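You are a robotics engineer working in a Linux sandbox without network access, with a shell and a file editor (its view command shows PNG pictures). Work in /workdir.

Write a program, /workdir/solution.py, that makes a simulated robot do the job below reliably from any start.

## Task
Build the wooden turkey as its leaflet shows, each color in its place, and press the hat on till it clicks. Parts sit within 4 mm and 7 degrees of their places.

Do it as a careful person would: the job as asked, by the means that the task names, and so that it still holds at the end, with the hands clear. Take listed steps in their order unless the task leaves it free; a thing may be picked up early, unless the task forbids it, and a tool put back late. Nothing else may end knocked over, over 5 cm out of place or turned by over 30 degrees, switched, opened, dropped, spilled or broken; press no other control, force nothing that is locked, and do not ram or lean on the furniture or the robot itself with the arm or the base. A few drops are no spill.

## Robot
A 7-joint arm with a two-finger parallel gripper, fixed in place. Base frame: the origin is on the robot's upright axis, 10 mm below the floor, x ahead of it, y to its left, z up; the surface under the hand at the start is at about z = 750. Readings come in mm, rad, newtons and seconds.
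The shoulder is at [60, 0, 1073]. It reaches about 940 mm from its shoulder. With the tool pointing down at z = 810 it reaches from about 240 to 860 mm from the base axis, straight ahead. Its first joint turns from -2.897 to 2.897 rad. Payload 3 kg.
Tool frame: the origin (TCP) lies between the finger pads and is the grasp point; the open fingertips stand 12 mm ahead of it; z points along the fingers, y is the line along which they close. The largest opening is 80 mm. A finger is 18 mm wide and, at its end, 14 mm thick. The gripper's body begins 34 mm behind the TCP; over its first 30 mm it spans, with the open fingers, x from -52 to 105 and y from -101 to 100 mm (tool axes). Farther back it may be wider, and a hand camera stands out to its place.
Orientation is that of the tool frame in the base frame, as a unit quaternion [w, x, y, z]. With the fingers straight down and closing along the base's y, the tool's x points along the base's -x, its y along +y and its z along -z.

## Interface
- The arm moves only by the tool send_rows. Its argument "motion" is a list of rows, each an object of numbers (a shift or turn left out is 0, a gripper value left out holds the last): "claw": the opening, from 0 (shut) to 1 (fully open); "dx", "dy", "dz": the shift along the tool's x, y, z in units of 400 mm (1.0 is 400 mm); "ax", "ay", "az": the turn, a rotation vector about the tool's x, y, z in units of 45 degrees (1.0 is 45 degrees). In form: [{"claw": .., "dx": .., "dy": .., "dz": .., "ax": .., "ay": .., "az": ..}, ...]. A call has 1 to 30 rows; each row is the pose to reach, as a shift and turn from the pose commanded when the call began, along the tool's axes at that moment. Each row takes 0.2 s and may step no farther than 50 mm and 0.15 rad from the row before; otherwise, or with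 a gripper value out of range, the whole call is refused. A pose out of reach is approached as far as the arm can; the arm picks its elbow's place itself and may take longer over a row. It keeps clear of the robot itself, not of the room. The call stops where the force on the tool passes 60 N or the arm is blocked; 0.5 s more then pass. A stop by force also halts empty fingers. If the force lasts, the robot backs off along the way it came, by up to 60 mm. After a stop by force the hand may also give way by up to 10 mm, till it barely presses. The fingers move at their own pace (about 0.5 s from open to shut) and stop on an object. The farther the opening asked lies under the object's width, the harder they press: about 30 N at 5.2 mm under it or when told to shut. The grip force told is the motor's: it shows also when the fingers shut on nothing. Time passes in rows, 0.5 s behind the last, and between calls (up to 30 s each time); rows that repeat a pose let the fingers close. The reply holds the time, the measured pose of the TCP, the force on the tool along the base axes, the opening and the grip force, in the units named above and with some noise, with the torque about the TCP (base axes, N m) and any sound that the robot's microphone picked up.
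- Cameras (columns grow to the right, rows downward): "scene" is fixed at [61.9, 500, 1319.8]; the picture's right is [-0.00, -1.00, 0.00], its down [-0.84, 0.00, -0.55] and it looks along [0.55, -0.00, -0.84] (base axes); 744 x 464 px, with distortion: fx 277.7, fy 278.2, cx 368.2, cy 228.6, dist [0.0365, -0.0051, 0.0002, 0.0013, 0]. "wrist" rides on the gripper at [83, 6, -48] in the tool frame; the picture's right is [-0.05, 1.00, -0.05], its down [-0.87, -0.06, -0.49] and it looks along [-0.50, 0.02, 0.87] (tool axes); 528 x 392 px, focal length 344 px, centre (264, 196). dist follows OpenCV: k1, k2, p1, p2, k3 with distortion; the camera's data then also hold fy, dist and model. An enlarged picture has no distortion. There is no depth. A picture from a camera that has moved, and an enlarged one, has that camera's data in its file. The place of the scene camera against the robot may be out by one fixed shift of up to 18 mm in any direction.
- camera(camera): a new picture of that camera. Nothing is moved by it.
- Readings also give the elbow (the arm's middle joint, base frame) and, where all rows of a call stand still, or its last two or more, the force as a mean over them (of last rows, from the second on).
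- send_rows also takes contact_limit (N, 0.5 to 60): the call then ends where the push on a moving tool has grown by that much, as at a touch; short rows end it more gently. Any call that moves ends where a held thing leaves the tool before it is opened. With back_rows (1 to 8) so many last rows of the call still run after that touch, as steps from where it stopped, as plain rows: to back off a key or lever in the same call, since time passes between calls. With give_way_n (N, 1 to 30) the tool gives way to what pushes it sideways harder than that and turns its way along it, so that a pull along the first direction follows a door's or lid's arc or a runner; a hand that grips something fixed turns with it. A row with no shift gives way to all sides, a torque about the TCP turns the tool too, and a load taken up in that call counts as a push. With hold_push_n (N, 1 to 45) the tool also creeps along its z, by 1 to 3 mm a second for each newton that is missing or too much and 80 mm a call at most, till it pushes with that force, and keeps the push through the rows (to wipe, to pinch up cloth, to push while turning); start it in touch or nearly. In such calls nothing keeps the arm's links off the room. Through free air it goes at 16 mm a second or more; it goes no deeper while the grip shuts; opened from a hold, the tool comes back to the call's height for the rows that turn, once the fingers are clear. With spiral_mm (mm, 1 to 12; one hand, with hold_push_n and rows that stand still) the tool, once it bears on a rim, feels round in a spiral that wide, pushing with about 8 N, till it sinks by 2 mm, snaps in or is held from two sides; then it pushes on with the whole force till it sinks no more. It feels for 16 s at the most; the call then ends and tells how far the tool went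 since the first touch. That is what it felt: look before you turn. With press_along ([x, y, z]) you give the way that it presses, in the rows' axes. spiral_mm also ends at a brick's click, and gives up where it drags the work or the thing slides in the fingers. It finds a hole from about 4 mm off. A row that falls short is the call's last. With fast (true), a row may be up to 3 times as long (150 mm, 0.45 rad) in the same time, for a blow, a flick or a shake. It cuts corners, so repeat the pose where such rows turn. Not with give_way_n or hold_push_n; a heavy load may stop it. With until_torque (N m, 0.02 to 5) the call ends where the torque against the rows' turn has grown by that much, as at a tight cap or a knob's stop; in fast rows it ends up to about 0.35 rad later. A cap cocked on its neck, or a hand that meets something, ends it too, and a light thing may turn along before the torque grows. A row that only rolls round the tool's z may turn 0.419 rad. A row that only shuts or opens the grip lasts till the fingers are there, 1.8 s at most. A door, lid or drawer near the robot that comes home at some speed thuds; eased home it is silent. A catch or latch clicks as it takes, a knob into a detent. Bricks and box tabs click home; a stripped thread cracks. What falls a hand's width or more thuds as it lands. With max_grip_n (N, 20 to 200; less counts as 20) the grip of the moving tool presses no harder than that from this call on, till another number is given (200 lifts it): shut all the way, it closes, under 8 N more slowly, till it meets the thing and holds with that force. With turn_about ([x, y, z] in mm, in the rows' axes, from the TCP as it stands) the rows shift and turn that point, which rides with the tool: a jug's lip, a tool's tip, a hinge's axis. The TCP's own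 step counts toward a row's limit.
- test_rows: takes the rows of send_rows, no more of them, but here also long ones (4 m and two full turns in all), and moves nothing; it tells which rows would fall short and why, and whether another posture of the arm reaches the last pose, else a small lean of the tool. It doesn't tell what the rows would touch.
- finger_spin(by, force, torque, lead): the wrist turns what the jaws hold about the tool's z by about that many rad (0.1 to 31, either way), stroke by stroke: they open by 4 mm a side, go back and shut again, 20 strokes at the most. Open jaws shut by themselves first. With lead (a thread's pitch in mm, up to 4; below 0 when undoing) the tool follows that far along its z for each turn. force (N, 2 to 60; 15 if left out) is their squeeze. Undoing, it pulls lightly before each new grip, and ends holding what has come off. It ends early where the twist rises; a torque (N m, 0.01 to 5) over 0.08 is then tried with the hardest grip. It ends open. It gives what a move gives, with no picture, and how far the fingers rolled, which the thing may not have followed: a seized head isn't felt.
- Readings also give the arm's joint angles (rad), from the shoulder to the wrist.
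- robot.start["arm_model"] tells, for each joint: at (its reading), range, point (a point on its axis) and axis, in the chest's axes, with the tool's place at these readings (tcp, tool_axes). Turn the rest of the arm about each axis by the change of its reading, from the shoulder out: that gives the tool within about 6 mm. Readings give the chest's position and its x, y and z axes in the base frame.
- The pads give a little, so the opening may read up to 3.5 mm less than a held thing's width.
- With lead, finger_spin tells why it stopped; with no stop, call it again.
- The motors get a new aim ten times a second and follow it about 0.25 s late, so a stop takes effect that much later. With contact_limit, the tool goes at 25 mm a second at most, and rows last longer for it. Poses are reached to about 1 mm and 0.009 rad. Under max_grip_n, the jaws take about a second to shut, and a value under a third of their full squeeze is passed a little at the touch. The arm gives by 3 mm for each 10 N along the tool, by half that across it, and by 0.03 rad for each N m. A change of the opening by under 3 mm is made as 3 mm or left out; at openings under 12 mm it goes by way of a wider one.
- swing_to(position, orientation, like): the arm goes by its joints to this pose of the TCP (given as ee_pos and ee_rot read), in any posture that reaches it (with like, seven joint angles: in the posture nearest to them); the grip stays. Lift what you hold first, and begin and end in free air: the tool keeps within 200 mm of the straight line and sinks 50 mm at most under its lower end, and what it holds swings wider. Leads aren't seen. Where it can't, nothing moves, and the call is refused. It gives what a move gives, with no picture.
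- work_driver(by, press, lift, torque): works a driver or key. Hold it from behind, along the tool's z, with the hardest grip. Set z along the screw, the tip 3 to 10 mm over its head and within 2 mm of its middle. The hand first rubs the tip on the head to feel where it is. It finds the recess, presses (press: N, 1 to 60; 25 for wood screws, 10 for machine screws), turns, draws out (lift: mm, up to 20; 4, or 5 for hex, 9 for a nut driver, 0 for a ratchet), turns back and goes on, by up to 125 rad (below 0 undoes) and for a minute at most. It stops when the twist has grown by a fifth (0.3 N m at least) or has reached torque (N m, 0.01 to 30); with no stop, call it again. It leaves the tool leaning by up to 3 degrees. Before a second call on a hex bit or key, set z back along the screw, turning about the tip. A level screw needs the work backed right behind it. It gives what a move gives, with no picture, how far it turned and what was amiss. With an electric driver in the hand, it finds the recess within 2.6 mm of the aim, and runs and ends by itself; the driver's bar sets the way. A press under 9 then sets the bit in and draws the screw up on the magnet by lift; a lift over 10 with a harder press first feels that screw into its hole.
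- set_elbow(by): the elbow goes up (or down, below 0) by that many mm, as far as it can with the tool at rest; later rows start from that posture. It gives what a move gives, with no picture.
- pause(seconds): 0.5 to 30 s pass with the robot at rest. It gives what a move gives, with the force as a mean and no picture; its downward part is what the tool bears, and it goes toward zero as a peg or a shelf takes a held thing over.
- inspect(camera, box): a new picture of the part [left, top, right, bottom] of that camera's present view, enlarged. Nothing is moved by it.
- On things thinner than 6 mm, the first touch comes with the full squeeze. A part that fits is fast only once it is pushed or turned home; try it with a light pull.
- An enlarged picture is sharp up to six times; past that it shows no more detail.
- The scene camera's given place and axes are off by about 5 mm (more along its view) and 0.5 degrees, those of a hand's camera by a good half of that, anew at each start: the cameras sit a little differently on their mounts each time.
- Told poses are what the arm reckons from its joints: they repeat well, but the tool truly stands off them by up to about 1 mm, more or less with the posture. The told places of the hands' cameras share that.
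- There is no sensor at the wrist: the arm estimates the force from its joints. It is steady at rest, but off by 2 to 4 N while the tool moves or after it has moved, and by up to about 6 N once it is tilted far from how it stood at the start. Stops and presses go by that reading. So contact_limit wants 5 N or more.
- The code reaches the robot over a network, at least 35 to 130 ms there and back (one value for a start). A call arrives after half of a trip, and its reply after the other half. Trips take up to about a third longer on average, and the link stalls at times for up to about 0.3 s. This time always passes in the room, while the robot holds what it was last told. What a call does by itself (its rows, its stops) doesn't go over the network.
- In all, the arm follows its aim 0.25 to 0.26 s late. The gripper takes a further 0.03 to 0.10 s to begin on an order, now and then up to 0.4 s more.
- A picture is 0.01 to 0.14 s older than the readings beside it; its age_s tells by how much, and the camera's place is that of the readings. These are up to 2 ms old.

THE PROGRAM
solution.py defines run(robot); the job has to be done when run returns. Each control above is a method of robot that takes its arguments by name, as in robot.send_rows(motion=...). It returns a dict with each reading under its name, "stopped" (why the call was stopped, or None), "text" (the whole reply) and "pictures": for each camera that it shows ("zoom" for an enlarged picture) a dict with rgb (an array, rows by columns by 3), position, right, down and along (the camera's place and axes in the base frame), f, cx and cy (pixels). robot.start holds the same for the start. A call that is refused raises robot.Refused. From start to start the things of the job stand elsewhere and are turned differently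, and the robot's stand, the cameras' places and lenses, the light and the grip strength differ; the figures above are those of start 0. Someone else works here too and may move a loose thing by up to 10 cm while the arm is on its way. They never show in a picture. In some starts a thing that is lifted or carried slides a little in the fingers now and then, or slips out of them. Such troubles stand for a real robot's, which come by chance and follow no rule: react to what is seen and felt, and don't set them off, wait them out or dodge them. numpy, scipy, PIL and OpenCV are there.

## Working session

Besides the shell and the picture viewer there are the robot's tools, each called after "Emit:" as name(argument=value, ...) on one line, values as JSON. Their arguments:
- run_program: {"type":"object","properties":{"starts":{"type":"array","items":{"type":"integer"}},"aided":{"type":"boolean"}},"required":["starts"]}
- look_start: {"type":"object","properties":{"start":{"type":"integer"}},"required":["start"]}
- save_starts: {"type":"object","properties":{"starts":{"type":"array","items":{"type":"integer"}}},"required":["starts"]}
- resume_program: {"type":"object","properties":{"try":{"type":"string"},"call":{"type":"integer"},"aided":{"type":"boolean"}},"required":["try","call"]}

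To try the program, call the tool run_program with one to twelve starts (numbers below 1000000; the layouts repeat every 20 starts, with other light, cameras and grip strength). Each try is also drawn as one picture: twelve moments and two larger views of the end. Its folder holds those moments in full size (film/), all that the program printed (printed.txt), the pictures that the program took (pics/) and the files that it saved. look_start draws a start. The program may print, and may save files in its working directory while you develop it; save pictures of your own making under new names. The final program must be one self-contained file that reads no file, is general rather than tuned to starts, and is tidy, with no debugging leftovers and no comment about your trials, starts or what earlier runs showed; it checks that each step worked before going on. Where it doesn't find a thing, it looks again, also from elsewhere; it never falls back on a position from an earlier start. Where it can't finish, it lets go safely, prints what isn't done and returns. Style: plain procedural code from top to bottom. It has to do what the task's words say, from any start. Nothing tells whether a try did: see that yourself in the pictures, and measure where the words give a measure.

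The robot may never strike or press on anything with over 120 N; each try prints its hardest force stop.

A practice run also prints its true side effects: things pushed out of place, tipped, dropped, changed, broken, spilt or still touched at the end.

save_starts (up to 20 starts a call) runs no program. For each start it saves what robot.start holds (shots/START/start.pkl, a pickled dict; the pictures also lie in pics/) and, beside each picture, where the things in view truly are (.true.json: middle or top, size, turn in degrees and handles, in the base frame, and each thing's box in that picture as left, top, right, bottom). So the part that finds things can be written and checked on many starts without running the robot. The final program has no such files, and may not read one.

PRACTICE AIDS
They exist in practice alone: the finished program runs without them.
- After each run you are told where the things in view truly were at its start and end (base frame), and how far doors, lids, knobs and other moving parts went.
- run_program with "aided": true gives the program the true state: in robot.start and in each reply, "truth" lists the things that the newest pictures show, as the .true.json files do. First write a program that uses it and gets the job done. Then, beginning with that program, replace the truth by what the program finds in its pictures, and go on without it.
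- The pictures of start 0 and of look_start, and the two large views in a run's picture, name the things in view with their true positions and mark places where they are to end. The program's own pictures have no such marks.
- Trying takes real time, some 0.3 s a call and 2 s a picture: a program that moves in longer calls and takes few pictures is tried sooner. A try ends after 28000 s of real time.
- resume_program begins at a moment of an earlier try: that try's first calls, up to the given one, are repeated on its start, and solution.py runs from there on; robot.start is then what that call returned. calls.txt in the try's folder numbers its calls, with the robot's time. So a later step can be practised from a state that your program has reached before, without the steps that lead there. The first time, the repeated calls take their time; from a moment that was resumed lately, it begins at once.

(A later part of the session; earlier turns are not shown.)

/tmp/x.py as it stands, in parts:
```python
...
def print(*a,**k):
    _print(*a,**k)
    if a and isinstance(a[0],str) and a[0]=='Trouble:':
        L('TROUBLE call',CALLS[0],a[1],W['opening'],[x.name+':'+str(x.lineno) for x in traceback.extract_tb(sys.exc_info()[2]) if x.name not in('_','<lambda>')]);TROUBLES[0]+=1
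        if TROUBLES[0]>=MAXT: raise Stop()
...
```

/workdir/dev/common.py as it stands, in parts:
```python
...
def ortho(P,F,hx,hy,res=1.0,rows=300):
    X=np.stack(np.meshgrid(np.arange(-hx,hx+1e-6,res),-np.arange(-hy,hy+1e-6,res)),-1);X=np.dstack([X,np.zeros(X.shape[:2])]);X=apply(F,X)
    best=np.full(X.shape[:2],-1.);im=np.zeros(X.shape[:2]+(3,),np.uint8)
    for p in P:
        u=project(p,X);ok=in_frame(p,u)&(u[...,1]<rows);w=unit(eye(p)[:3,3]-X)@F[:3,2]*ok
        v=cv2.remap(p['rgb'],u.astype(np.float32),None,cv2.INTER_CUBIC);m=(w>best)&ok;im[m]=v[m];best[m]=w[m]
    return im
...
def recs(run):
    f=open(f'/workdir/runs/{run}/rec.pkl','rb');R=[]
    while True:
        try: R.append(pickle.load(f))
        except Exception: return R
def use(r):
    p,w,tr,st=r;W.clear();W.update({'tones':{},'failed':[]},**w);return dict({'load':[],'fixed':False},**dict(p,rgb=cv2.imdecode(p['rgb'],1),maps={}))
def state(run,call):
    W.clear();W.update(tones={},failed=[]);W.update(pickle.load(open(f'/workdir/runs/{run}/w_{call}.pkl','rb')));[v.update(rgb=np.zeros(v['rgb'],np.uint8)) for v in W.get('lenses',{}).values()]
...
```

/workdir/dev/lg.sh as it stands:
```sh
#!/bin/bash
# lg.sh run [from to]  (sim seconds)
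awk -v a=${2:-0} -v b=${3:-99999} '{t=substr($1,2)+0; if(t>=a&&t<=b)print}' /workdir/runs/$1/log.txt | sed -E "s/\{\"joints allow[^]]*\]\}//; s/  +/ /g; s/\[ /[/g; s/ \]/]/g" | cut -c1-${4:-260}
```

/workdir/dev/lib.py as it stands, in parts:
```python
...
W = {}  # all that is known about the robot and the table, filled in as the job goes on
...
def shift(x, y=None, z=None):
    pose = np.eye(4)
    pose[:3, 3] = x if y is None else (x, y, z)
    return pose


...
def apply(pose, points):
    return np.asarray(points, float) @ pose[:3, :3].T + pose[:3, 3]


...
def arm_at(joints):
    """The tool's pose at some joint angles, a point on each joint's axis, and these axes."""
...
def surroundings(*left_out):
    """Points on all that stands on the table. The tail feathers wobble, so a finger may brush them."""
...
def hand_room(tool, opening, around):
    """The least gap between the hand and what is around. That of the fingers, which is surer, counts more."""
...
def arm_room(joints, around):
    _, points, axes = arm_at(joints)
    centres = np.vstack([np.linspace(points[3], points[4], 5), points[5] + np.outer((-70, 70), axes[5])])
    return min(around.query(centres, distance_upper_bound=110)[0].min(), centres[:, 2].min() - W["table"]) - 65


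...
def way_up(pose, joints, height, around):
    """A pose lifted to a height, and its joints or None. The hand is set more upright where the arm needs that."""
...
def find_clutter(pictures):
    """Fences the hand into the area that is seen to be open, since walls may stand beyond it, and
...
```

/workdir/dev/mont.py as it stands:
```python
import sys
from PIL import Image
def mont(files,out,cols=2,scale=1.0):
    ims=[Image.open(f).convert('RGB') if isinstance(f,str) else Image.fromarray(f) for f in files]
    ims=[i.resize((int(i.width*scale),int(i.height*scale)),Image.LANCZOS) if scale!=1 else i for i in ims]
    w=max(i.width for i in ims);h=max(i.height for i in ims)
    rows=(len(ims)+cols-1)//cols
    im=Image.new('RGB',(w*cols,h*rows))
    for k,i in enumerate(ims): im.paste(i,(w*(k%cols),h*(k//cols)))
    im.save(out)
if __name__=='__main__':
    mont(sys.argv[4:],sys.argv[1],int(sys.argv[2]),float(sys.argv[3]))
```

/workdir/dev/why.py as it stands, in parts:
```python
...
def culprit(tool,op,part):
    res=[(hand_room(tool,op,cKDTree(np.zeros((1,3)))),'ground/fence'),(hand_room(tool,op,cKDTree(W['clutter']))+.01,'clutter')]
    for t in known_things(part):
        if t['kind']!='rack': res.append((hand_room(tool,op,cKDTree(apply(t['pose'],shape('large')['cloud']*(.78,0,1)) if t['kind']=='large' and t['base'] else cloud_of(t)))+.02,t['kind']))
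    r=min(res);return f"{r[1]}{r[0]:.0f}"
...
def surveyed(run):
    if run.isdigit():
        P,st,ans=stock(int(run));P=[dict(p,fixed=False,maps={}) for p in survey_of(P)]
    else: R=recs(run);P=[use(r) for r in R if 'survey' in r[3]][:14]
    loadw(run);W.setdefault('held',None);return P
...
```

```bash
cd /workdir; export OMP_NUM_THREADS=1 OPENBLAS_NUM_THREADS=1; cat dev/top.py; cat > /tmp/t.py <<'E'
import sys;sys.path.insert(0,'dev')
from why import *
ims=[]
for run in sys.argv[1:]:
    P=surveyed(run);F=shift(450,200,W['table']);im=ortho(P,F,700,700,2.0).copy()
    X=np.stack(np.meshgrid(np.arange(-700,701,2.),-np.arange(-700,701,2.)),-1)+(450,200)
    d=(X@W['fence'][:,:2].T+W['fence'][:,2]).max(-1);im[np.abs(d)<2.5]=(255,0,0)
    for q in W['clutter']: cv2.circle(im,(int((q[0]+250)/2),int((900-q[1])/2)),1,(0,0,255),-1)
    ims.append(im)
mont(ims,'view/s.png',2,1)
E
python /tmp/t.py 035_start119 036_start119
```

```text
from why import *
def top(extra=(),f='view/s.png',c=None,k=1.0,size=800):
    im=np.full((size,size,3),255,np.uint8);c=W['body']['pose'][:2,3] if c is None else c
    def px(X): return np.c_[size/2-(X[:,1]-c[1])*k,size/2-(X[:,0]-c[0])*k].astype(int)
    C={'rack':(200,200,220),'leaflet':(150,150,150),'holder':(0,0,255),'body':(150,80,30)}
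    for X,col in [(W['clutter'],(255,0,255))]+[(cloud_of(t),C.get(t['kind'],(255,0,0))) for t in sorted(known_things(),key=lambda t:t['kind']!='rack')]+list(extra):
        for q in px(X): cv2.circle(im,tuple(q),1,col,-1)
    mont([im],f,1,1)
```

View /workdir/view/s.png

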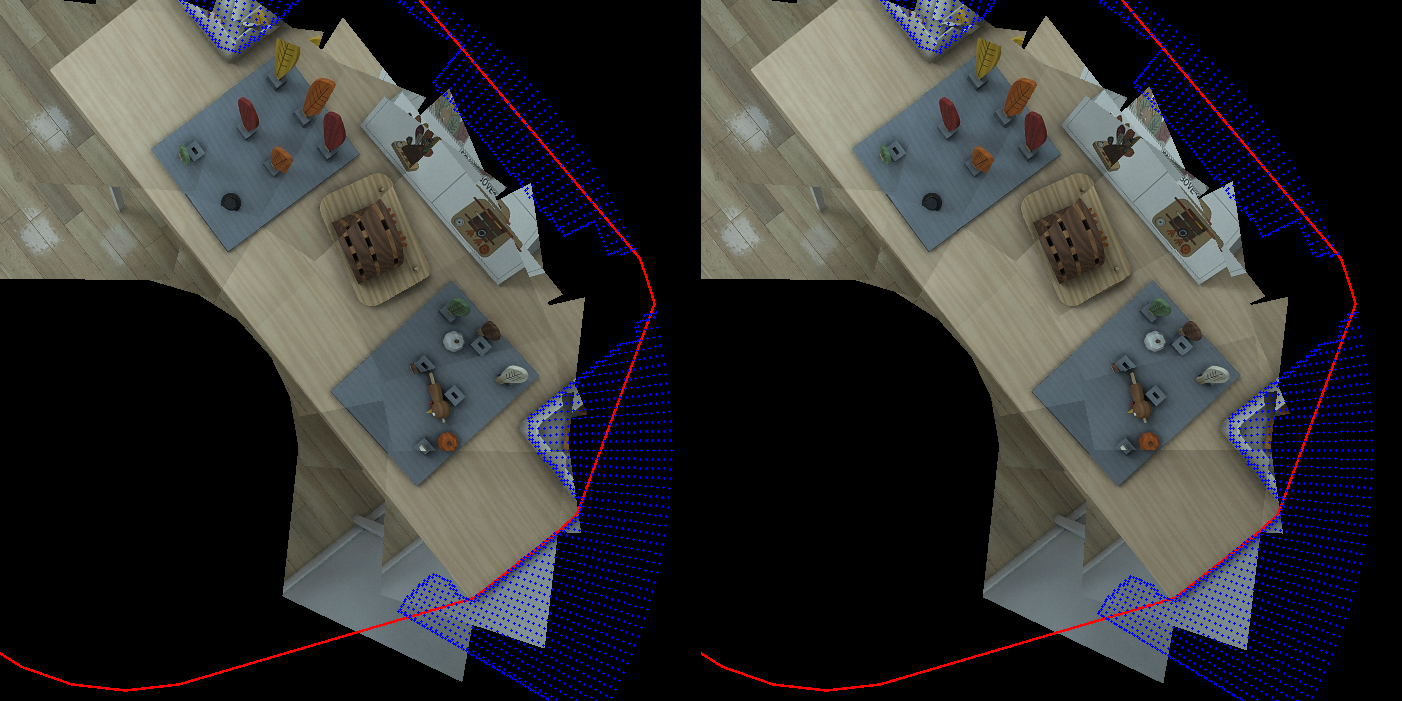

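Emit:
run_program(starts=[139,122,126,127,129,130,131,133,134,136,137,128])

```text
start 139: the program ran to its end; ended at 1316 s after 799 calls; force stops 0; side effects: none; picture: runs/039_start139/film.png
truly, at the start (base frame, mm): turkey body middle [494.0, 421.0, 797.0], turned 114.0 degrees; large red feather middle [239.0, 637.0, 818.0], turned -53.0 degrees; large orange feather middle [291.0, 567.0, 818.0], turned -53.0 degrees; large yellow feather middle [300.0, 735.0, 818.0], turned -53.0 degrees; large red feather middle [400.0, 595.0, 818.0], turned -53.0 degrees; large orange feather middle [349.0, 664.0, 818.0], turned -53.0 degrees; small cream feather middle [597.0, 8.0, 799.0], turned 132.0 degrees; small green feather middle [110.0, 587.0, 799.0], turned -70.0 degrees; small green feather middle [642.0, 274.0, 799.0], turned -48.0 degrees; small cream feather middle [740.0, 138.0, 799.0], turned -40.0 degrees; turkey wing middle [573.0, 165.0, 789.0], turned 116.0 degrees; turkey wing middle [701.0, 236.0, 789.0], turned -63.0 degrees; turkey head middle [616.0, 105.0, 769.0], turned -23.0 degrees; white pumpkin middle [649.0, 218.0, 772.0], turned -23.0 degrees; orange pumpkin middle [640.0, 19.0, 772.0], turned 149.0 degrees; turkey hat middle [211.0, 496.0, 768.0], turned 137.0 degrees
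truly, at the end (base frame, mm): turkey body middle [458.0, 406.0, 797.0], turned 115.0 degrees; large red feather middle [392.0, 427.0, 879.0], turned -65.0 degrees; large orange feather middle [432.0, 342.0, 879.0], turned -65.0 degrees; large yellow feather middle [410.0, 384.0, 889.0], turned -65.0 degrees; large red feather middle [447.0, 309.0, 851.0], turned 115.0 degrees; large orange feather middle [377.0, 460.0, 851.0], turned -65.0 degrees; small cream feather middle [459.0, 346.0, 852.0], turned -65.0 degrees; small green feather middle [428.0, 414.0, 868.0], turned -65.0 degrees; small green feather middle [445.0, 377.0, 868.0], turned -65.0 degrees; small cream feather middle [414.0, 445.0, 852.0], turned 115.0 degrees; turkey wing middle [437.0, 471.0, 822.0], turned -65.0 degrees; turkey wing middle [495.0, 347.0, 822.0], turned -65.0 degrees; turkey head middle [470.0, 411.0, 875.0], turned 115.0 degrees; white pumpkin middle [536.0, 348.0, 786.0], turned -88.0 degrees; orange pumpkin middle [465.0, 502.0, 786.0], turned -129.0 degrees; turkey hat middle [466.0, 409.0, 928.0], turned 152.0 degrees
royro cggc wo 0.989
The turkey is built.

start 122: the program ran to its end; ended at 1603 s after 988 calls; force stops 0; side effects: none; picture: runs/039_start122/film.png
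truly, at the start (base frame, mm): turkey body middle [651.0, 110.0, 787.0], turned -164.0 degrees; large red feather middle [466.0, 442.0, 807.0], turned -77.0 degrees; large orange feather middle [485.0, 363.0, 807.0], turned -77.0 degrees; large yellow feather middle [551.0, 504.0, 807.0], turned -77.0 degrees; large red feather middle [589.0, 347.0, 807.0], turned -77.0 degrees; large orange feather middle [570.0, 425.0, 807.0], turned -77.0 degrees; small cream feather middle [752.0, -154.0, 789.0], turned -74.0 degrees; small green feather middle [753.0, -242.0, 789.0], turned 103.0 degrees; small green feather middle [693.0, -88.0, 789.0], turned -69.0 degrees; small cream feather middle [344.0, 467.0, 789.0], turned -75.0 degrees; turkey wing middle [632.0, -145.0, 779.0], turned -78.0 degrees; turkey wing middle [538.0, -290.0, 779.0], turned 99.0 degrees; turkey head middle [626.0, -397.0, 751.0], turned -73.0 degrees; white pumpkin middle [594.0, -254.0, 764.0], turned 115.0 degrees; orange pumpkin middle [368.0, 318.0, 764.0], turned -21.0 degrees; turkey hat middle [701.0, -257.0, 760.0], turned 56.0 degrees
truly, at the end (base frame, mm): turkey body middle [586.0, 91.0, 787.0], turned -165.0 degrees; large red feather middle [556.0, 35.0, 864.0], turned 15.0 degrees; large orange feather middle [524.0, 25.0, 838.0], turned 15.0 degrees; large yellow feather middle [598.0, 46.0, 873.0], turned -165.0 degrees; large red feather middle [673.0, 66.0, 838.0], turned -165.0 degrees; large orange feather middle [640.0, 58.0, 864.0], turned -165.0 degrees; small cream feather middle [543.0, 57.0, 838.0], turned 15.0 degrees; small green feather middle [610.0, 75.0, 853.0], turned 15.0 degrees; small green feather middle [574.0, 65.0, 853.0], turned 15.0 degrees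; small cream feather middle [640.0, 83.0, 838.0], turned 15.0 degrees; turkey wing middle [645.0, 116.0, 810.0], turned 15.0 degrees; turkey wing middle [522.0, 83.0, 810.0], turned -165.0 degrees; turkey head middle [583.0, 104.0, 860.0], turned -164.0 degrees; white pumpkin middle [651.0, 154.0, 777.0], turned -112.0 degrees; orange pumpkin middle [498.0, 112.0, 777.0], turned 72.0 degrees; turkey hat middle [584.0, 100.0, 909.0], turned 91.0 degrees
royro cggc wo 0.921
Trouble: the green small slipped out of the fingers
The turkey is built.

start 126: the program ran to its end; ended at 2345 s after 1478 calls; force stops 0; side effects: turkey white on the floor; picture: runs/039_start126/film.png
truly, at the start (base frame, mm): turkey body middle [425.0, 396.0, 778.0], turned -121.0 degrees; large red feather middle [149.0, 646.0, 798.0], turned -44.0 degrees; large orange feather middle [208.0, 589.0, 798.0], turned -44.0 degrees; large yellow feather middle [188.0, 745.0, 798.0], turned -44.0 degrees; large red feather middle [305.0, 632.0, 798.0], turned -44.0 degrees; large orange feather middle [247.0, 688.0, 798.0], turned -44.0 degrees; small cream feather middle [698.0, 166.0, 780.0], turned 149.0 degrees; small green feather middle [571.0, 37.0, 780.0], turned -42.0 degrees; small green feather middle [36.0, 582.0, 780.0], turned -51.0 degrees; small cream feather middle [532.0, 211.0, 780.0], turned 126.0 degrees; turkey wing middle [627.0, 235.0, 770.0], turned -34.0 degrees; turkey wing middle [610.0, 279.0, 770.0], turned -57.0 degrees; turkey head middle [513.0, 15.0, 747.0], turned -34.0 degrees; white pumpkin middle [674.0, 54.0, 748.0], turned -7.0 degrees; orange pumpkin middle [123.0, 487.0, 755.0], turned 22.0 degrees; turkey hat middle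 [469.0, 88.0, 750.0], turned -20.0 degrees
truly, at the end (base frame, mm): turkey body middle [343.0, 449.0, 778.0], turned -121.0 degrees; large red feather middle [361.0, 387.0, 856.0], turned 59.0 degrees; large orange feather middle [343.0, 358.0, 830.0], turned 59.0 degrees; large yellow feather middle [384.0, 425.0, 865.0], turned -119.0 degrees; large red feather middle [424.0, 492.0, 830.0], turned -121.0 degrees; large orange feather middle [406.0, 463.0, 856.0], turned -121.0 degrees; small cream feather middle [336.0, 394.0, 830.0], turned -121.0 degrees; small green feather middle [372.0, 454.0, 845.0], turned 59.0 degrees; small green feather middle [352.0, 421.0, 845.0], turned -121.0 degrees; small cream feather middle [388.0, 482.0, 830.0], turned -121.0 degrees; turkey wing middle [369.0, 509.0, 802.0], turned -121.0 degrees; turkey wing middle [303.0, 398.0, 802.0], turned 59.0 degrees; turkey head middle [332.0, 456.0, 852.0], turned -122.0 degrees; orange pumpkin middle [123.0, 487.0, 755.0], turned 22.0 degrees; turkey hat middle [335.0, 453.0, 902.0], turned -86.0 degrees; turkey leaflet middle [634.0, 524.0, 863.0], turned -46.0 degrees
royro cggc wo 0.933
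Trouble: the white pumpkin slipped out of the fingers
Trouble: no white pumpkin was found
Trouble: no white pumpkin was found
Trouble: no white pumpkin was found
Trouble: no white pumpkin was found
Trouble: no white pumpkin was found
Trouble: no white pumpkin was found
Trouble: no white pumpkin was found
Trouble: no white pumpkin was found
Trouble: no white pumpkin was found
Trouble: no white pumpkin was found
Trouble: no white pumpkin was found
Not done: white pumpkin, orange pumpkin

start 127: the program ran to its end; ended at 1198 s after 972 calls; force stops 0; side effects: none; picture: runs/039_start127/film.png
truly, at the start (base frame, mm): turkey body middle [519.0, 178.0, 780.0], turned -144.0 degrees; large orange feather middle [391.0, 588.0, 801.0], turned -58.0 degrees; large red feather middle [328.0, 499.0, 801.0], turned -58.0 degrees; large yellow feather middle [435.0, 517.0, 801.0], turned -58.0 degrees; large red feather middle [480.0, 447.0, 801.0], turned -58.0 degrees; large orange feather middle [373.0, 429.0, 801.0], turned -58.0 degrees; small green feather middle [738.0, 35.0, 782.0], turned 119.0 degrees; small cream feather middle [714.0, 106.0, 782.0], turned -57.0 degrees; small cream feather middle [618.0, -157.0, 782.0], turned 112.0 degrees; small green feather middle [222.0, 467.0, 782.0], turned 122.0 degrees; turkey wing middle [804.0, -33.0, 772.0], turned 123.0 degrees; turkey wing middle [652.0, 17.0, 772.0], turned 123.0 degrees; turkey head middle [747.0, -56.0, 753.0], turned -98.0 degrees; white pumpkin middle [590.0, -36.0, 757.0], turned -12.0 degrees; orange pumpkin middle [304.0, 351.0, 757.0], turned 121.0 degrees; turkey hat middle [693.0, -151.0, 752.0], turned -163.0 degrees
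truly, at the end (base frame, mm): turkey body middle [519.0, 178.0, 780.0], turned -144.0 degrees; large orange feather middle [391.0, 588.0, 801.0], turned -58.0 degrees; large red feather middle [328.0, 499.0, 801.0], turned -58.0 degrees; large yellow feather middle [435.0, 517.0, 801.0], turned -58.0 degrees; large red feather middle [480.0, 447.0, 801.0], turned -58.0 degrees; large orange feather middle [373.0, 429.0, 801.0], turned -58.0 degrees; small green feather middle [738.0, 35.0, 782.0], turned 119.0 degrees; small cream feather middle [714.0, 106.0, 782.0], turned -57.0 degrees; small cream feather middle [618.0, -157.0, 782.0], turned 112.0 degrees; small green feather middle [222.0, 467.0, 782.0], turned 122.0 degrees; turkey wing middle [804.0, -33.0, 772.0], turned 123.0 degrees; turkey wing middle [652.0, 17.0, 772.0], turned 123.0 degrees; turkey head middle [747.0, -56.0, 753.0], turned -98.0 degrees; white pumpkin middle [590.0, -36.0, 757.0], turned -12.0 degrees; orange pumpkin middle [304.0, 351.0, 757.0], turned 121.0 degrees; turkey hat middle [693.0, -151.0, 752.0], turned -163.0 degrees
Trouble: the leaflet could not be read
Trouble: the leaflet could not be read
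Trouble: the leaflet could not be read
Trouble: the leaflet could not be read
Trouble: the leaflet could not be read
Trouble: the leaflet could not be read
Trouble: the leaflet could not be read
Trouble: the leaflet could not be read
Trouble: the leaflet could not be read
Trouble: the leaflet could not be read
Trouble: the leaflet could not be read
Trouble: the leaflet could not be read
Not done: the whole turkey

start 129: the program ran to its end; ended at 1203 s after 787 calls; force stops 0; side effects: none; picture: runs/039_start129/film.png
truly, at the start (base frame, mm): turkey body middle [439.0, -167.0, 788.0], turned 15.0 degrees; large orange feather middle [502.0, 80.0, 808.0], turned -83.0 degrees; large orange feather middle [599.0, 135.0, 808.0], turned -83.0 degrees; large yellow feather middle [589.0, 219.0, 808.0], turned -83.0 degrees; large red feather middle [492.0, 166.0, 808.0], turned -83.0 degrees; large red feather middle [609.0, 50.0, 808.0], turned -83.0 degrees; small green feather middle [579.0, -458.0, 789.0], turned 71.0 degrees; small cream feather middle [566.0, -348.0, 789.0], turned 66.0 degrees; small cream feather middle [325.0, -534.0, 789.0], turned 85.0 degrees; small green feather middle [541.0, -522.0, 789.0], turned 71.0 degrees; turkey wing middle [380.0, 183.0, 780.0], turned 97.0 degrees; turkey wing middle [484.0, -403.0, 780.0], turned 103.0 degrees; turkey head middle [323.0, -427.0, 760.0], turned 120.0 degrees; white pumpkin middle [369.0, 64.0, 764.0], turned -69.0 degrees; orange pumpkin middle [497.0, -498.0, 764.0], turned -29.0 degrees; turkey hat middle [462.0, -603.0, 751.0], turned 135.0 degrees
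truly, at the end (base frame, mm): turkey body middle [441.0, -166.0, 788.0], turned 15.0 degrees; large orange feather middle [349.0, -141.0, 841.0], turned -165.0 degrees; large orange feather middle [383.0, -130.0, 869.0], turned 15.0 degrees; large yellow feather middle [427.0, -116.0, 879.0], turned -165.0 degrees; large red feather middle [472.0, -106.0, 869.0], turned -165.0 degrees; large red feather middle [506.0, -96.0, 841.0], turned -165.0 degrees; small green feather middle [486.0, -129.0, 842.0], turned 15.0 degrees; small cream feather middle [415.0, -149.0, 858.0], turned 15.0 degrees; small cream feather middle [454.0, -138.0, 858.0], turned 15.0 degrees; small green feather middle [383.0, -157.0, 842.0], turned -165.0 degrees; turkey wing middle [378.0, -192.0, 812.0], turned 15.0 degrees; turkey wing middle [508.0, -157.0, 812.0], turned -165.0 degrees; turkey head middle [444.0, -181.0, 864.0], turned 15.0 degrees; white pumpkin middle [372.0, -232.0, 777.0], turned -151.0 degrees; orange pumpkin middle [534.0, -188.0, 777.0], turned 155.0 degrees; turkey hat middle [444.0, -178.0, 917.0], turned 106.0 degrees
ooyrr gccg wo 0.974
The turkey is built.

start 130: the program ran to its end; ended at 1399 s after 849 calls; force stops 0; side effects: none; picture: runs/039_start130/film.png
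truly, at the start (base frame, mm): turkey body middle [476.0, 524.0, 797.0], turned -75.0 degrees; large orange feather middle [243.0, 605.0, 818.0], turned -38.0 degrees; large red feather middle [339.0, 660.0, 818.0], turned -38.0 degrees; large yellow feather middle [205.0, 765.0, 818.0], turned -38.0 degrees; large orange feather middle [272.0, 713.0, 818.0], turned -38.0 degrees; large red feather middle [175.0, 659.0, 818.0], turned -38.0 degrees; small green feather middle [803.0, 322.0, 799.0], turned 161.0 degrees; small green feather middle [111.0, 593.0, 799.0], turned 137.0 degrees; small cream feather middle [644.0, 307.0, 799.0], turned 154.0 degrees; small cream feather middle [707.0, 157.0, 799.0], turned 154.0 degrees; turkey wing middle [705.0, 394.0, 789.0], turned 134.0 degrees; turkey wing middle [624.0, 415.0, 789.0], turned 164.0 degrees; turkey head middle [718.0, 330.0, 767.0], turned -81.0 degrees; orange pumpkin middle [573.0, 258.0, 773.0], turned -140.0 degrees; white pumpkin middle [197.0, 502.0, 773.0], turned 164.0 degrees; turkey hat middle [745.0, 106.0, 766.0], turned -79.0 degrees
truly, at the end (base frame, mm): turkey body middle [476.0, 524.0, 797.0], turned -75.0 degrees; large orange feather middle [501.0, 615.0, 851.0], turned -75.0 degrees; large red feather middle [545.0, 458.0, 851.0], turned 105.0 degrees; large yellow feather middle [526.0, 538.0, 888.0], turned 105.0 degrees; large orange feather middle [536.0, 492.0, 878.0], turned 105.0 degrees; large red feather middle [512.0, 581.0, 878.0], turned -75.0 degrees; small green feather middle [493.0, 549.0, 867.0], turned -75.0 degrees; small green feather middle [485.0, 582.0, 851.0], turned -75.0 degrees; small cream feather middle [512.0, 478.0, 851.0], turned -75.0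 degrees; small cream feather middle [504.0, 511.0, 867.0], turned 105.0 degrees; turkey wing middle [450.0, 587.0, 822.0], turned 105.0 degrees; turkey wing middle [485.0, 456.0, 822.0], turned 105.0 degrees; turkey head middle [463.0, 520.0, 874.0], turned -76.0 degrees; orange pumpkin middle [410.0, 593.0, 787.0], turned 28.0 degrees; white pumpkin middle [454.0, 431.0, 787.0], turned -37.0 degrees; turkey hat middle [467.0, 521.0, 926.0], turned -109.0 degrees
oryor ggcc ow 0.975
The turkey is built.

start 131: the program ran to its end; ended at 1289 s after 811 calls; force stops 0; side effects: none; picture: runs/039_start131/film.png
truly, at the start (base frame, mm): turkey body middle [389.0, 383.0, 782.0], turned -86.0 degrees; large red feather middle [323.0, 655.0, 803.0], turned -41.0 degrees; large orange feather middle [259.0, 711.0, 803.0], turned -41.0 degrees; large yellow feather middle [224.0, 605.0, 803.0], turned -41.0 degrees; large red feather middle [159.0, 662.0, 803.0], turned -41.0 degrees; large orange feather middle [194.0, 767.0, 803.0], turned -41.0 degrees; small green feather middle [747.0, 248.0, 784.0], turned 136.0 degrees; small cream feather middle [649.0, 81.0, 784.0], turned -19.0 degrees; small green feather middle [584.0, 355.0, 784.0], turned 142.0 degrees; small cream feather middle [60.0, 575.0, 784.0], turned 125.0 degrees; turkey wing middle [683.0, 316.0, 774.0], turned 146.0 degrees; turkey wing middle [590.0, 255.0, 774.0], turned -34.0 degrees; turkey head middle [711.0, 237.0, 754.0], turned 166.0 degrees; orange pumpkin middle [160.0, 479.0, 758.0], turned -10.0 degrees; white pumpkin middle [533.0, 112.0, 758.0], turned -20.0 degrees; turkey hat middle [546.0, 215.0, 753.0], turned -5.0 degrees
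truly, at the end (base frame, mm): turkey body middle [422.0, 433.0, 782.0], turned -85.0 degrees; large red feather middle [464.0, 519.0, 836.0], turned -85.0 degrees; large orange feather middle [479.0, 355.0, 836.0], turned 95.0 degrees; large yellow feather middle [474.0, 437.0, 873.0], turned -85.0 degrees; large red feather middle [476.0, 391.0, 863.0], turned 95.0 degrees; large orange feather middle [467.0, 483.0, 863.0], turned -85.0 degrees; small green feather middle [440.0, 488.0, 837.0], turned 95.0 degrees; small cream feather middle [443.0, 455.0, 852.0], turned 95.0 degrees; small green feather middle [447.0, 415.0, 852.0], turned 95.0 degrees; small cream feather middle [450.0, 381.0, 837.0], turned -85.0 degrees; turkey wing middle [407.0, 500.0, 806.0], turned 95.0 degrees; turkey wing middle [419.0, 365.0, 806.0], turned -85.0 degrees; turkey head middle [408.0, 432.0, 859.0], turned -85.0 degrees; orange pumpkin middle [369.0, 513.0, 771.0], turned 95.0 degrees; white pumpkin middle [383.0, 345.0, 771.0], turned -168.0 degrees; turkey hat middle [413.0, 432.0, 911.0], turned 132.0 degrees
Trouble: what was taken for the body doesn't fit its shape
royro gcgc ow 0.98
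The turkey is built.

start 133: the program ran to its end; ended at 1520 s after 976 calls; force stops 0; side effects: none; picture: runs/039_start133/film.png
truly, at the start (base frame, mm): turkey body middle [467.0, 269.0, 786.0], turned -114.0 degrees; large orange feather middle [357.0, 577.0, 806.0], turned -58.0 degrees; large orange feather middle [295.0, 490.0, 806.0], turned -58.0 degrees; large yellow feather middle [314.0, 646.0, 806.0], turned -58.0 degrees; large red feather middle [400.0, 507.0, 806.0], turned -58.0 degrees; large red feather middle [252.0, 560.0, 806.0], turned -58.0 degrees; small cream feather middle [148.0, 530.0, 788.0], turned -57.0 degrees; small green feather middle [573.0, -79.0, 788.0], turned 137.0 degrees; small green feather middle [715.0, 64.0, 788.0], turned -43.0 degrees; small cream feather middle [634.0, 128.0, 788.0], turned -48.0 degrees; turkey wing middle [543.0, 60.0, 778.0], turned -54.0 degrees; turkey wing middle [584.0, 155.0, 778.0], turned -35.0 degrees; turkey head middle [507.0, -9.0, 759.0], turned -12.0 degrees; white pumpkin middle [494.0, 65.0, 763.0], turned -92.0 degrees; orange pumpkin middle [206.0, 418.0, 763.0], turned -58.0 degrees; turkey hat middle [626.0, -84.0, 758.0], turned -85.0 degrees
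truly, at the end (base frame, mm): turkey body middle [470.0, 266.0, 786.0], turned -112.0 degrees; large orange feather middle [531.0, 289.0, 863.0], turned -112.0 degrees; large orange feather middle [544.0, 321.0, 837.0], turned -112.0 degrees; large yellow feather middle [516.0, 247.0, 873.0], turned -112.0 degrees; large red feather middle [485.0, 176.0, 837.0], turned 68.0 degrees; large red feather middle [499.0, 207.0, 863.0], turned 68.0 degrees; small cream feather middle [511.0, 305.0, 838.0], turned 68.0 degrees; small green feather middle [484.0, 240.0, 853.0], turned 68.0 degrees; small green feather middle [499.0, 276.0, 853.0], turned 68.0 degrees; small cream feather middle [472.0, 211.0, 838.0], turned 68.0 degrees; turkey wing middle [487.0, 329.0, 809.0], turned -112.0 degrees; turkey wing middle [439.0, 209.0, 809.0], turned -112.0 degrees; turkey head middle [459.0, 271.0, 859.0], turned -112.0 degrees; white pumpkin middle [460.0, 357.0, 776.0], turned 76.0 degrees; orange pumpkin middle [400.0, 208.0, 776.0], turned 60.0 degrees; turkey hat middle [463.0, 270.0, 909.0], turned 4.0 degrees
ooyrr cggc wo 0.935
Trouble: the red large slipped out of the fingers
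The turkey is built.

start 134: the program ran to its end; ended at 894 s after 576 calls; force stops 0; side effects: none; picture: runs/039_start134/film.png
truly, at the start (base frame, mm): turkey body middle [413.0, 251.0, 798.0], turned 161.0 degrees; large orange feather middle [250.0, 448.0, 819.0], turned -36.0 degrees; large orange feather middle [276.0, 558.0, 819.0], turned -36.0 degrees; large yellow feather middle [207.0, 610.0, 819.0], turned -36.0 degrees; large red feather middle [346.0, 507.0, 819.0], turned -36.0 degrees; large red feather middle [179.0, 500.0, 819.0], turned -36.0 degrees; small green feather middle [610.0, 63.0, 799.0], turned 142.0 degrees; small cream feather middle [640.0, 196.0, 799.0], turned 142.0 degrees; small cream feather middle [73.0, 416.0, 799.0], turned 152.0 degrees; small green feather middle [708.0, 142.0, 799.0], turned 142.0 degrees; turkey wing middle [751.0, 74.0, 789.0], turned 160.0 degrees; turkey wing middle [638.0, -75.0, 789.0], turned 142.0 degrees; turkey head middle [631.0, -14.0, 769.0], turned 114.0 degrees; orange pumpkin middle [206.0, 347.0, 773.0], turned 45.0 degrees; white pumpkin middle [503.0, -11.0, 773.0], turned 11.0 degrees; turkey hat middle [545.0, 103.0, 768.0], turned -145.0 degrees
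truly, at the end (base frame, mm): turkey body middle [413.0, 251.0, 798.0], turned 161.0 degrees; large orange feather middle [441.0, 188.0, 880.0], turned 161.0 degrees; large orange feather middle [476.0, 177.0, 852.0], turned 161.0 degrees; large yellow feather middle [396.0, 201.0, 891.0], turned 161.0 degrees; large red feather middle [318.0, 230.0, 852.0], turned -19.0 degrees; large red feather middle [352.0, 218.0, 880.0], turned -19.0 degrees; small green feather middle [354.0, 245.0, 853.0], turned -19.0 degrees; small cream feather middle [425.0, 222.0, 869.0], turned -19.0 degrees; small cream feather middle [386.0, 235.0, 869.0], turned 161.0 degrees; small green feather middle [457.0, 211.0, 853.0], turned 161.0 degrees; turkey wing middle [351.0, 281.0, 823.0], turned -19.0 degrees; turkey wing middle [481.0, 238.0, 823.0], turned 161.0 degrees; turkey head middle [86.0, 426.0, 804.0], turned -37.0 degrees; orange pumpkin middle [206.0, 347.0, 773.0], turned 45.0 degrees; white pumpkin middle [503.0, -11.0, 773.0], turned 11.0 degrees; turkey hat middle [545.0, 103.0, 768.0], turned -145.0 degrees
ooyrr gccg ow 0.994
Trouble: the brown head is not where it was
d(t['merit'],2),r and (middle_of(t).round(),round(lean(t['pose']))));return r
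  File "solution.py", line 979, in find
    for merit, pose in fits:
                       ^^^^
  File "solution.py", line 978, in <genexpr>
    for merit, pose in sightings(thing, pictures, turns))
                       ~~~~~~~~~^^^^^^^^^^^^^^^^^^^^^^^^
  File "solution.py", line 937, in sightings
    for spot in likely_spots(pictures, tone, height, size, count):
                ~~~~~~~~~~~~^^^^^^^^^^^^^^^^^^^^^^^^^^^^^^^^^^^^^
  File "solution.py", line 892, in likely_spots
    votes = (total / views).astype(np.float32)
            ^^^^^^^^^^^^^^^^^^^^^^
AttributeError: 'float' object has no attribute 'astype'

start 136: the program ran to its end; ended at 1322 s after 857 calls; force stops 0; side effects: none; picture: runs/039_start136/film.png
truly, at the start (base frame, mm): turkey body middle [497.0, 240.0, 782.0], turned -12.0 degrees; large red feather middle [276.0, 494.0, 802.0], turned -55.0 degrees; large orange feather middle [385.0, 517.0, 802.0], turned -55.0 degrees; large yellow feather middle [337.0, 587.0, 802.0], turned -55.0 degrees; large red feather middle [433.0, 448.0, 802.0], turned -55.0 degrees; large orange feather middle [325.0, 424.0, 802.0], turned -55.0 degrees; small green feather middle [634.0, -130.0, 783.0], turned 129.0 degrees; small cream feather middle [693.0, 128.0, 783.0], turned -51.0 degrees; small green feather middle [801.0, -3.0, 783.0], turned 129.0 degrees; small cream feather middle [170.0, 457.0, 783.0], turned -55.0 degrees; turkey wing middle [755.0, 38.0, 773.0], turned 146.0 degrees; turkey wing middle [629.0, 53.0, 773.0], turned 125.0 degrees; turkey head middle [682.0, 65.0, 751.0], turned -40.0 degrees; orange pumpkin middle [222.0, 369.0, 757.0], turned 117.0 degrees; white pumpkin middle [586.0, 32.0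, 757.0], turned 43.0 degrees; turkey hat middle [522.0, -21.0, 752.0], turned -147.0 degrees
truly, at the end (base frame, mm): turkey body middle [497.0, 240.0, 782.0], turned -12.0 degrees; large red feather middle [553.0, 279.0, 862.0], turned 168.0 degrees; large orange feather middle [587.0, 271.0, 835.0], turned 168.0 degrees; large yellow feather middle [508.0, 291.0, 872.0], turned 168.0 degrees; large red feather middle [428.0, 306.0, 835.0], turned -12.0 degrees; large orange feather middle [463.0, 298.0, 862.0], turned -12.0 degrees; small green feather middle [522.0, 259.0, 851.0], turned -12.0 degrees; small cream feather middle [483.0, 267.0, 851.0], turned -12.0 degrees; small green feather middle [450.0, 274.0, 835.0], turned -12.0 degrees; small cream feather middle [554.0, 252.0, 836.0], turned 168.0 degrees; turkey wing middle [430.0, 246.0, 806.0], turned 168.0 degrees; turkey wing middle [561.0, 218.0, 806.0], turned 168.0 degrees; turkey head middle [494.0, 227.0, 858.0], turned -12.0 degrees; orange pumpkin middle [405.0, 213.0, 771.0], turned -63.0 degrees; white pumpkin middle [569.0, 178.0, 771.0], turned -31.0 degrees; turkey hat middle [495.0, 231.0, 910.0], turned 113.0 degrees
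royro gcgc ow 0.972
Trouble: the black hat is not under the hand
The turkey is built.

start 137: the program ran to its end; ended at 1336 s after 890 calls; force stops 0; side effects: none; picture: runs/039_start137/film.png
truly, at the start (base frame, mm): turkey body middle [408.0, 278.0, 785.0], turned 77.0 degrees; large orange feather middle [199.0, 451.0, 806.0], turned -40.0 degrees; large red feather middle [232.0, 558.0, 806.0], turned -40.0 degrees; large yellow feather middle [166.0, 612.0, 806.0], turned -40.0 degrees; large orange feather middle [297.0, 503.0, 806.0], turned -40.0 degrees; large red feather middle [133.0, 506.0, 806.0], turned -40.0 degrees; small cream feather middle [684.0, 139.0, 787.0], turned 121.0 degrees; small cream feather middle [613.0, -53.0, 787.0], turned -42.0 degrees; small green feather middle [635.0, 234.0, 787.0], turned 137.0 degrees; small green feather middle [39.0, 442.0, 787.0], turned 139.0 degrees; turkey wing middle [774.0, 79.0, 777.0], turned -49.0 degrees; turkey wing middle [594.0, 109.0, 777.0], turned 138.0 degrees; turkey head middle [722.0, 44.0, 757.0], turned -69.0 degrees; white pumpkin middle [510.0, 33.0, 761.0], turned -39.0 degrees; orange pumpkin middle [155.0, 335.0, 761.0], turned 110.0 degrees; turkey hat middle [561.0, 154.0, 756.0], turned -17.0 degrees
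truly, at the end (base frame, mm): turkey body middle [408.0, 280.0, 785.0], turned 77.0 degrees; large orange feather middle [370.0, 336.0, 866.0], turned -103.0 degrees; large red feather middle [378.0, 371.0, 839.0], turned -103.0 degrees; large yellow feather middle [358.0, 291.0, 876.0], turned -103.0 degrees; large orange feather middle [341.0, 211.0, 839.0], turned 77.0 degrees; large red feather middle [349.0, 246.0, 866.0], turned -103.0 degrees; small cream feather middle [381.0, 265.0, 855.0], turned 77.0 degrees; small cream feather middle [375.0, 233.0, 840.0], turned 77.0 degrees; small green feather middle [390.0, 305.0, 855.0], turned 77.0 degrees; small green feather middle [397.0, 337.0, 840.0], turned 77.0 degrees; turkey wing middle [432.0, 343.0, 810.0], turned 77.0 degrees; turkey wing middle [402.0, 212.0, 810.0], turned 77.0 degrees; turkey head middle [422.0, 276.0, 862.0], turned 78.0 degrees; white pumpkin middle [434.0, 187.0, 774.0], turned -47.0 degrees; orange pumpkin middle [472.0, 351.0, 774.0], turned 48.0 degrees; turkey hat middle [417.0, 277.0, 914.0], turned 104.0 degrees
oryor ccgg wo 0.972
Trouble: the orange pumpkin is not under the hand
The turkey is built.

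start 128: the program ran to its end; ended at 1294 s after 808 calls; force stops 0; side effects: none; picture: runs/039_start128/film.png
truly, at the start (base frame, mm): turkey body middle [405.0, 420.0, 791.0], turned 122.0 degrees; large orange feather middle [176.0, 544.0, 812.0], turned -41.0 degrees; large red feather middle [277.0, 595.0, 812.0], turned -41.0 degrees; large yellow feather middle [146.0, 709.0, 812.0], turned -41.0 degrees; large orange feather middle [212.0, 652.0, 812.0], turned -41.0 degrees; large red feather middle [110.0, 602.0, 812.0], turned -41.0 degrees; small green feather middle [543.0, 198.0, 793.0], turned 155.0 degrees; small green feather middle [13.0, 538.0, 793.0], turned -40.0 degrees; small cream feather middle [652.0, 274.0, 793.0], turned 146.0 degrees; small cream feather middle [580.0, 323.0, 793.0], turned 146.0 degrees; turkey wing middle [742.0, 211.0, 783.0], turned -20.0 degrees; turkey wing middle [597.0, 75.0, 783.0], turned 141.0 degrees; turkey head middle [598.0, 129.0, 760.0], turned 32.0 degrees; orange pumpkin middle [122.0, 420.0, 766.0], turned -57.0 degrees; white pumpkin middle [482.0, 148.0, 766.0], turned -29.0 degrees; turkey hat middle [563.0, 20.0, 761.0], turned -75.0 degrees
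truly, at the end (base frame, mm): turkey body middle [405.0, 420.0, 791.0], turned 122.0 degrees; large orange feather middle [406.0, 322.0, 846.0], turned 122.0 degrees; large red feather middle [318.0, 464.0, 846.0], turned -58.0 degrees; large yellow feather middle [359.0, 392.0, 884.0], turned -58.0 degrees; large orange feather middle [337.0, 433.0, 873.0], turned -58.0 degrees; large red feather middle [387.0, 353.0, 873.0], turned 122.0 degrees; small green feather middle [395.0, 390.0, 862.0], turned 122.0 degrees; small green feather middle [413.0, 361.0, 846.0], turned -58.0 degrees; small cream feather middle [356.0, 454.0, 846.0], turned 122.0 degrees; small cream feather middle [373.0, 424.0, 862.0], turned -58.0 degrees; turkey wing middle [376.0, 483.0, 816.0], turned -58.0 degrees; turkey wing middle [449.0, 366.0, 816.0], turned 122.0 degrees; turkey head middle [416.0, 427.0, 869.0], turned 122.0 degrees; orange pumpkin middle [489.0, 372.0, 780.0], turned -125.0 degrees; white pumpkin middle [400.0, 517.0, 780.0], turned 39.0 degrees; turkey hat middle [412.0, 424.0, 922.0], turned 69.0 degrees
oryor ggcc ow 0.995
The turkey is built.
```

```bash
cd /workdir; export OMP_NUM_THREADS=1 OPENBLAS_NUM_THREADS=1; dev/lg.sh 039_start134 820 999 200; tail -8 runs/039_start134/calls.txt | cut -c1-200; grep -n -B14 -m1 TROUBLE runs/039_start126/log.txt | sed -E "s/\{\"joints allow[^]]*\]\}//; s/  +/ /g" | cut -c1-220; python - <<'E'
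import sys;sys.path.insert(0,'dev')
from common import *
R=recs('039_start127');print([i for i,r in enumerate(R) if 'read_leaflet' in r[3]][:8])
E
grep -E "find (leaflet|body)" runs/039_start127/log.txt | head -8
```

```text
[838|82] FETCH call 547 brown head cost 5.1 w 22.1 tilt 21 to holder
[853|82] follow brown head [146] [0.8, 0.8] [0.2 0.1 0.1 0.2 -0.1 -1.] 
[856|82] follow brown head [147] [0.79, 0.79] [0. -0.2 0.1 -0.1 -0. 0.] 
[865|83] hold 148 [0.81, 0.81, 0.81, 0.65] [-0.5 -1. -0.2 -1.1 0.5 0.1] w 21.3 
[865|83] PUT call 562 brown head cost 5.1 to holder
[875|83] hold 149 [0.81, 0.81, 0.81, 0.78] [0. 0. 0. -0. 0. -0.] w 21.3 
[875|83] follow holder [149] [] [0. 0. 0. -0. -0. -0.] 
[880|83] hold 150 [0.82, 0.82, 0.82, 0.81] [0. 0. 0. -0. 0. -0.] w 21.3 
[880|83] follow holder [149, 150] [] [0. 0. 0. -0. -0. -0.] 
[887|83] set_in True [-0.2 0.1 -1.5] 
[887|83] release F [-2.3 0.4 -0.9]
[892|83] ADV call 575
[892|83] TROUBLE call 575 the brown head is not where it was 30.2 ['run:2063', 'build:2005', 'advance:1907', 'examine:1613']
[894|85] END
569 879.2 s send_rows
570 880.3 s pause
571 880.4 s inspect
572 881.8 s send_rows
573 887.1 s send_rows
574 888.3 s send_rows
575 891.9 s send_rows
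576 893.8 s pause
310-[1163|174] ADV call 685
311-[1179|175] EXAMINE white pumpkin 182 [0.77, 0.77, 0.77, 0.47, 0.54] [ 0.1 -0.7 -0.9 -0.9 -0.2 5.1] at [674.2 54.3 747.6] lean 0.3
312-[1179|179] FETCH call 694 white pumpkin cost 4.1 w 5.5 tilt 16 to peg
313-[1188|179] follow white pumpkin [183] [0.71, 0.71] [ 0.1 -0. -0.1 0. 0.7 -0.1] 
314-[1191|180] follow white pumpkin [184] [0.7, 0.7] [-0.3 0. 0. -0.2 0.6 0.5] 
315-[1201|180] hold 185 [0.58, 0.53, 0.55, 0.22] [ 0. 0. 0. -0. 0. 0.] w 5.5 
316-[1201|180] PUT call 707 white pumpkin cost 4.1 to peg
317-[1212|180] hold 186 [0.87, 0.88, 0.88, 0.18] [-0.5 -0.8 -3.6 -0.7 0.4 -0.3] w 4.7 UNSURE
318-[1212|180] follow body [186] [0.68, 0.68] [ 0.4 0.1 -0. -0. 0. -0.2] 
319-[1212|180] ADV call 712
320-[1221|181] hold 187 [0.86, 0.89, 0.86, 0.72] [ 1.3 0.2 -0.4 0.1 -0.7 -0.2] w 4.7 
321-[1227|181] hold 189 [0.74, 0.74, 0.74, 0.68] [ 0. 0.2 0.1 0.1 0.3 -0.2] w 4.7 
322-[1228|182] MEASURE 190 [0.65, 0.61, 0.58] [-1.5 0. 1. -0.1 1.3 1.3] 
323-[1228|182] PUT call 724 white pumpkin cost 0.9 to peg
324:[1232|182] TROUBLE call 726 the white pumpkin slipped out of the fingers 0.0 ['run:2063', 'build:2005', 'advance:1899', 'put:1824', 'travel:792', 'swing:763', 'note:705']
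[]
[8|4] find body None 0.58 (array([525., 179., 774.]), 0)
[16|5] find leaflet None 0.83 (array([759., 418., 859.]), 0)
[16|9] find body None 0.57 (array([526., 179., 773.]), 0)
[85|14] find leaflet None 0.95 (array([755., 417., 863.]), 0)
[106|26] find body None 0.58 (array([523., 178., 773.]), 0)
[116|27] find leaflet None 0.72 (array([756., 418., 858.]), 0)
[116|32] find body None 0.52 (array([524., 178., 773.]), 0)
[186|37] find leaflet None 0.95 (array([755., 417., 864.]), 0)
```

```bash
cd /workdir; export OMP_NUM_THREADS=1 OPENBLAS_NUM_THREADS=1; cat > /tmp/t.py <<'E'
import sys;sys.path.insert(0,'dev')
from why import *
state('039_start134',575);around=surroundings()
print(W['aim'],W['joints'],W['arm']['range'].T,hand_room(W['aim'],W['opening'],around),arm_room(W['joints'],around),culprit(W['aim'],W['opening'],None))
print(arm_at(W['joints'])[1])
for h in np.arange(W['aim'][2,3],W['table']+560,50):
    up,j=way_up(W['aim'],W['joints'],h,around);print(round(h),j,j is not None and (hand_room(up,W['opening'],around),arm_room(j,around)))
E
python /tmp/t.py; ls runs/039_start127 | head
```

```text
[[  0.31  -0.72   0.62  47.32]
 [ -0.35  -0.69  -0.63 470.62]
 [  0.88  -0.02  -0.47 827.63]
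 [  0.     0.     0.     1.  ]] [ 1.85  0.73 -0.05  1.76 -0.45  1.65 -0.31] [[-2.72 -1.59 -1.1   0.68 -2.72 -0.44 -3.51]
 [ 2.72  1.59  1.1   2.9   2.72  2.98  1.94]] 15.627188005681887 164.25258641316043 ground/fence16
[[  59.9    -0.1  1073.1 ]
 [  59.9    -0.1  1073.1 ]
 [   1.8   202.44 1308.57]
 [ -11.03  262.63 1253.62]
 [ -73.66  553.43  997.15]
 [ -73.66  553.43  997.15]
 [ -13.83  533.36  873.88]]
828 [ 1.85  0.73 -0.05  1.76 -0.45  1.65 -0.31] (np.float64(15.627188005681887), np.float64(164.25258641316043))
878 [ 1.89  0.63 -0.09  1.79 -0.44  1.71 -0.35] (np.float64(15.627188005681887), np.float64(211.06471232154058))
928 [ 1.89  0.54 -0.08  1.8  -0.45  1.79 -0.38] (np.float64(15.627188005681887), np.float64(258.4597724108477))
978 [ 1.89  0.46 -0.08  1.78 -0.47  1.87 -0.42] (np.float64(15.627188005681887), np.float64(305.3458719720271))
1028 [ 1.89  0.4  -0.07  1.75 -0.48  1.96 -0.46] (np.float64(15.627188005681887), np.float64(351.67686716483456))
1078 [ 1.89  0.35 -0.06  1.7  -0.5   2.06 -0.51] (np.float64(15.627188005681887), np.float64(397.3670958569693))
1128 [ 1.89  0.31 -0.06  1.62 -0.53  2.16 -0.56] (np.float64(15.627188005681887), np.float64(442.25478429698126))
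1178 [ 1.9   0.29 -0.06  1.53 -0.57  2.26 -0.62] (np.float64(15.627188005681887), np.float64(486.0660727571752))
1228 [ 1.91  0.29 -0.06  1.41 -0.62  2.36 -0.7 ] (np.float64(15.627188005681887), np.float64(528.3256294982297))
1278 [ 1.92  0.32 -0.06  1.26 -0.7   2.46 -0.81] (np.float64(15.627188005681887), np.float64(535.0964137563091))
calls.txt
film
film.png
log.txt
pics
printed.txt
rec.pkl
solution.py
```

```bash
cd /workdir; export OMP_NUM_THREADS=1 OPENBLAS_NUM_THREADS=1; cat > /tmp/t.py <<'E'
import sys;sys.path.insert(0,'dev')
from why import *
R=recs('039_start127');i=[k for k,r in enumerate(R) if r[0]['fixed']][0]
P=[use(r) for r in R[:i] if 'survey' in r[3]];use(R[i]);print(len(P));find_clutter(P);around=surroundings()
print(W['aim'][:3,3],W['joints'],hand_room(W['aim'],W['opening'],around),arm_room(W['joints'],around),culprit(W['aim'],W['opening'],None))
F=shift(450,100,W['table']);im=ortho(P,F,800,800,2.0).copy()
X=np.stack(np.meshgrid(np.arange(-800,801,2.),-np.arange(-800,801,2.)),-1)+(450,100)
d=(X@W['fence'][:,:2].T+W['fence'][:,2]).max(-1);im[np.abs(d)<2.5]=(255,0,0)
for q in W['clutter']: cv2.circle(im,(int((q[0]+350)/2),int((900-q[1])/2)),1,(0,0,255),-1)
for q in apply(W['aim'],np.vstack([p[0] for p in W['hand']])): cv2.circle(im,(int((q[0]+350)/2),int((900-q[1])/2)),2,(0,255,0),-1)
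mont([im],'view/s.png',1,1)
E
python /tmp/t.py
```

```text
14
[ 571.12 -306.25 1048.92] [-0.51  0.31 -0.03  1.68 -0.01  1.4  -0.08] 6.007093139807296 472.945069181628 ground/fence6
```

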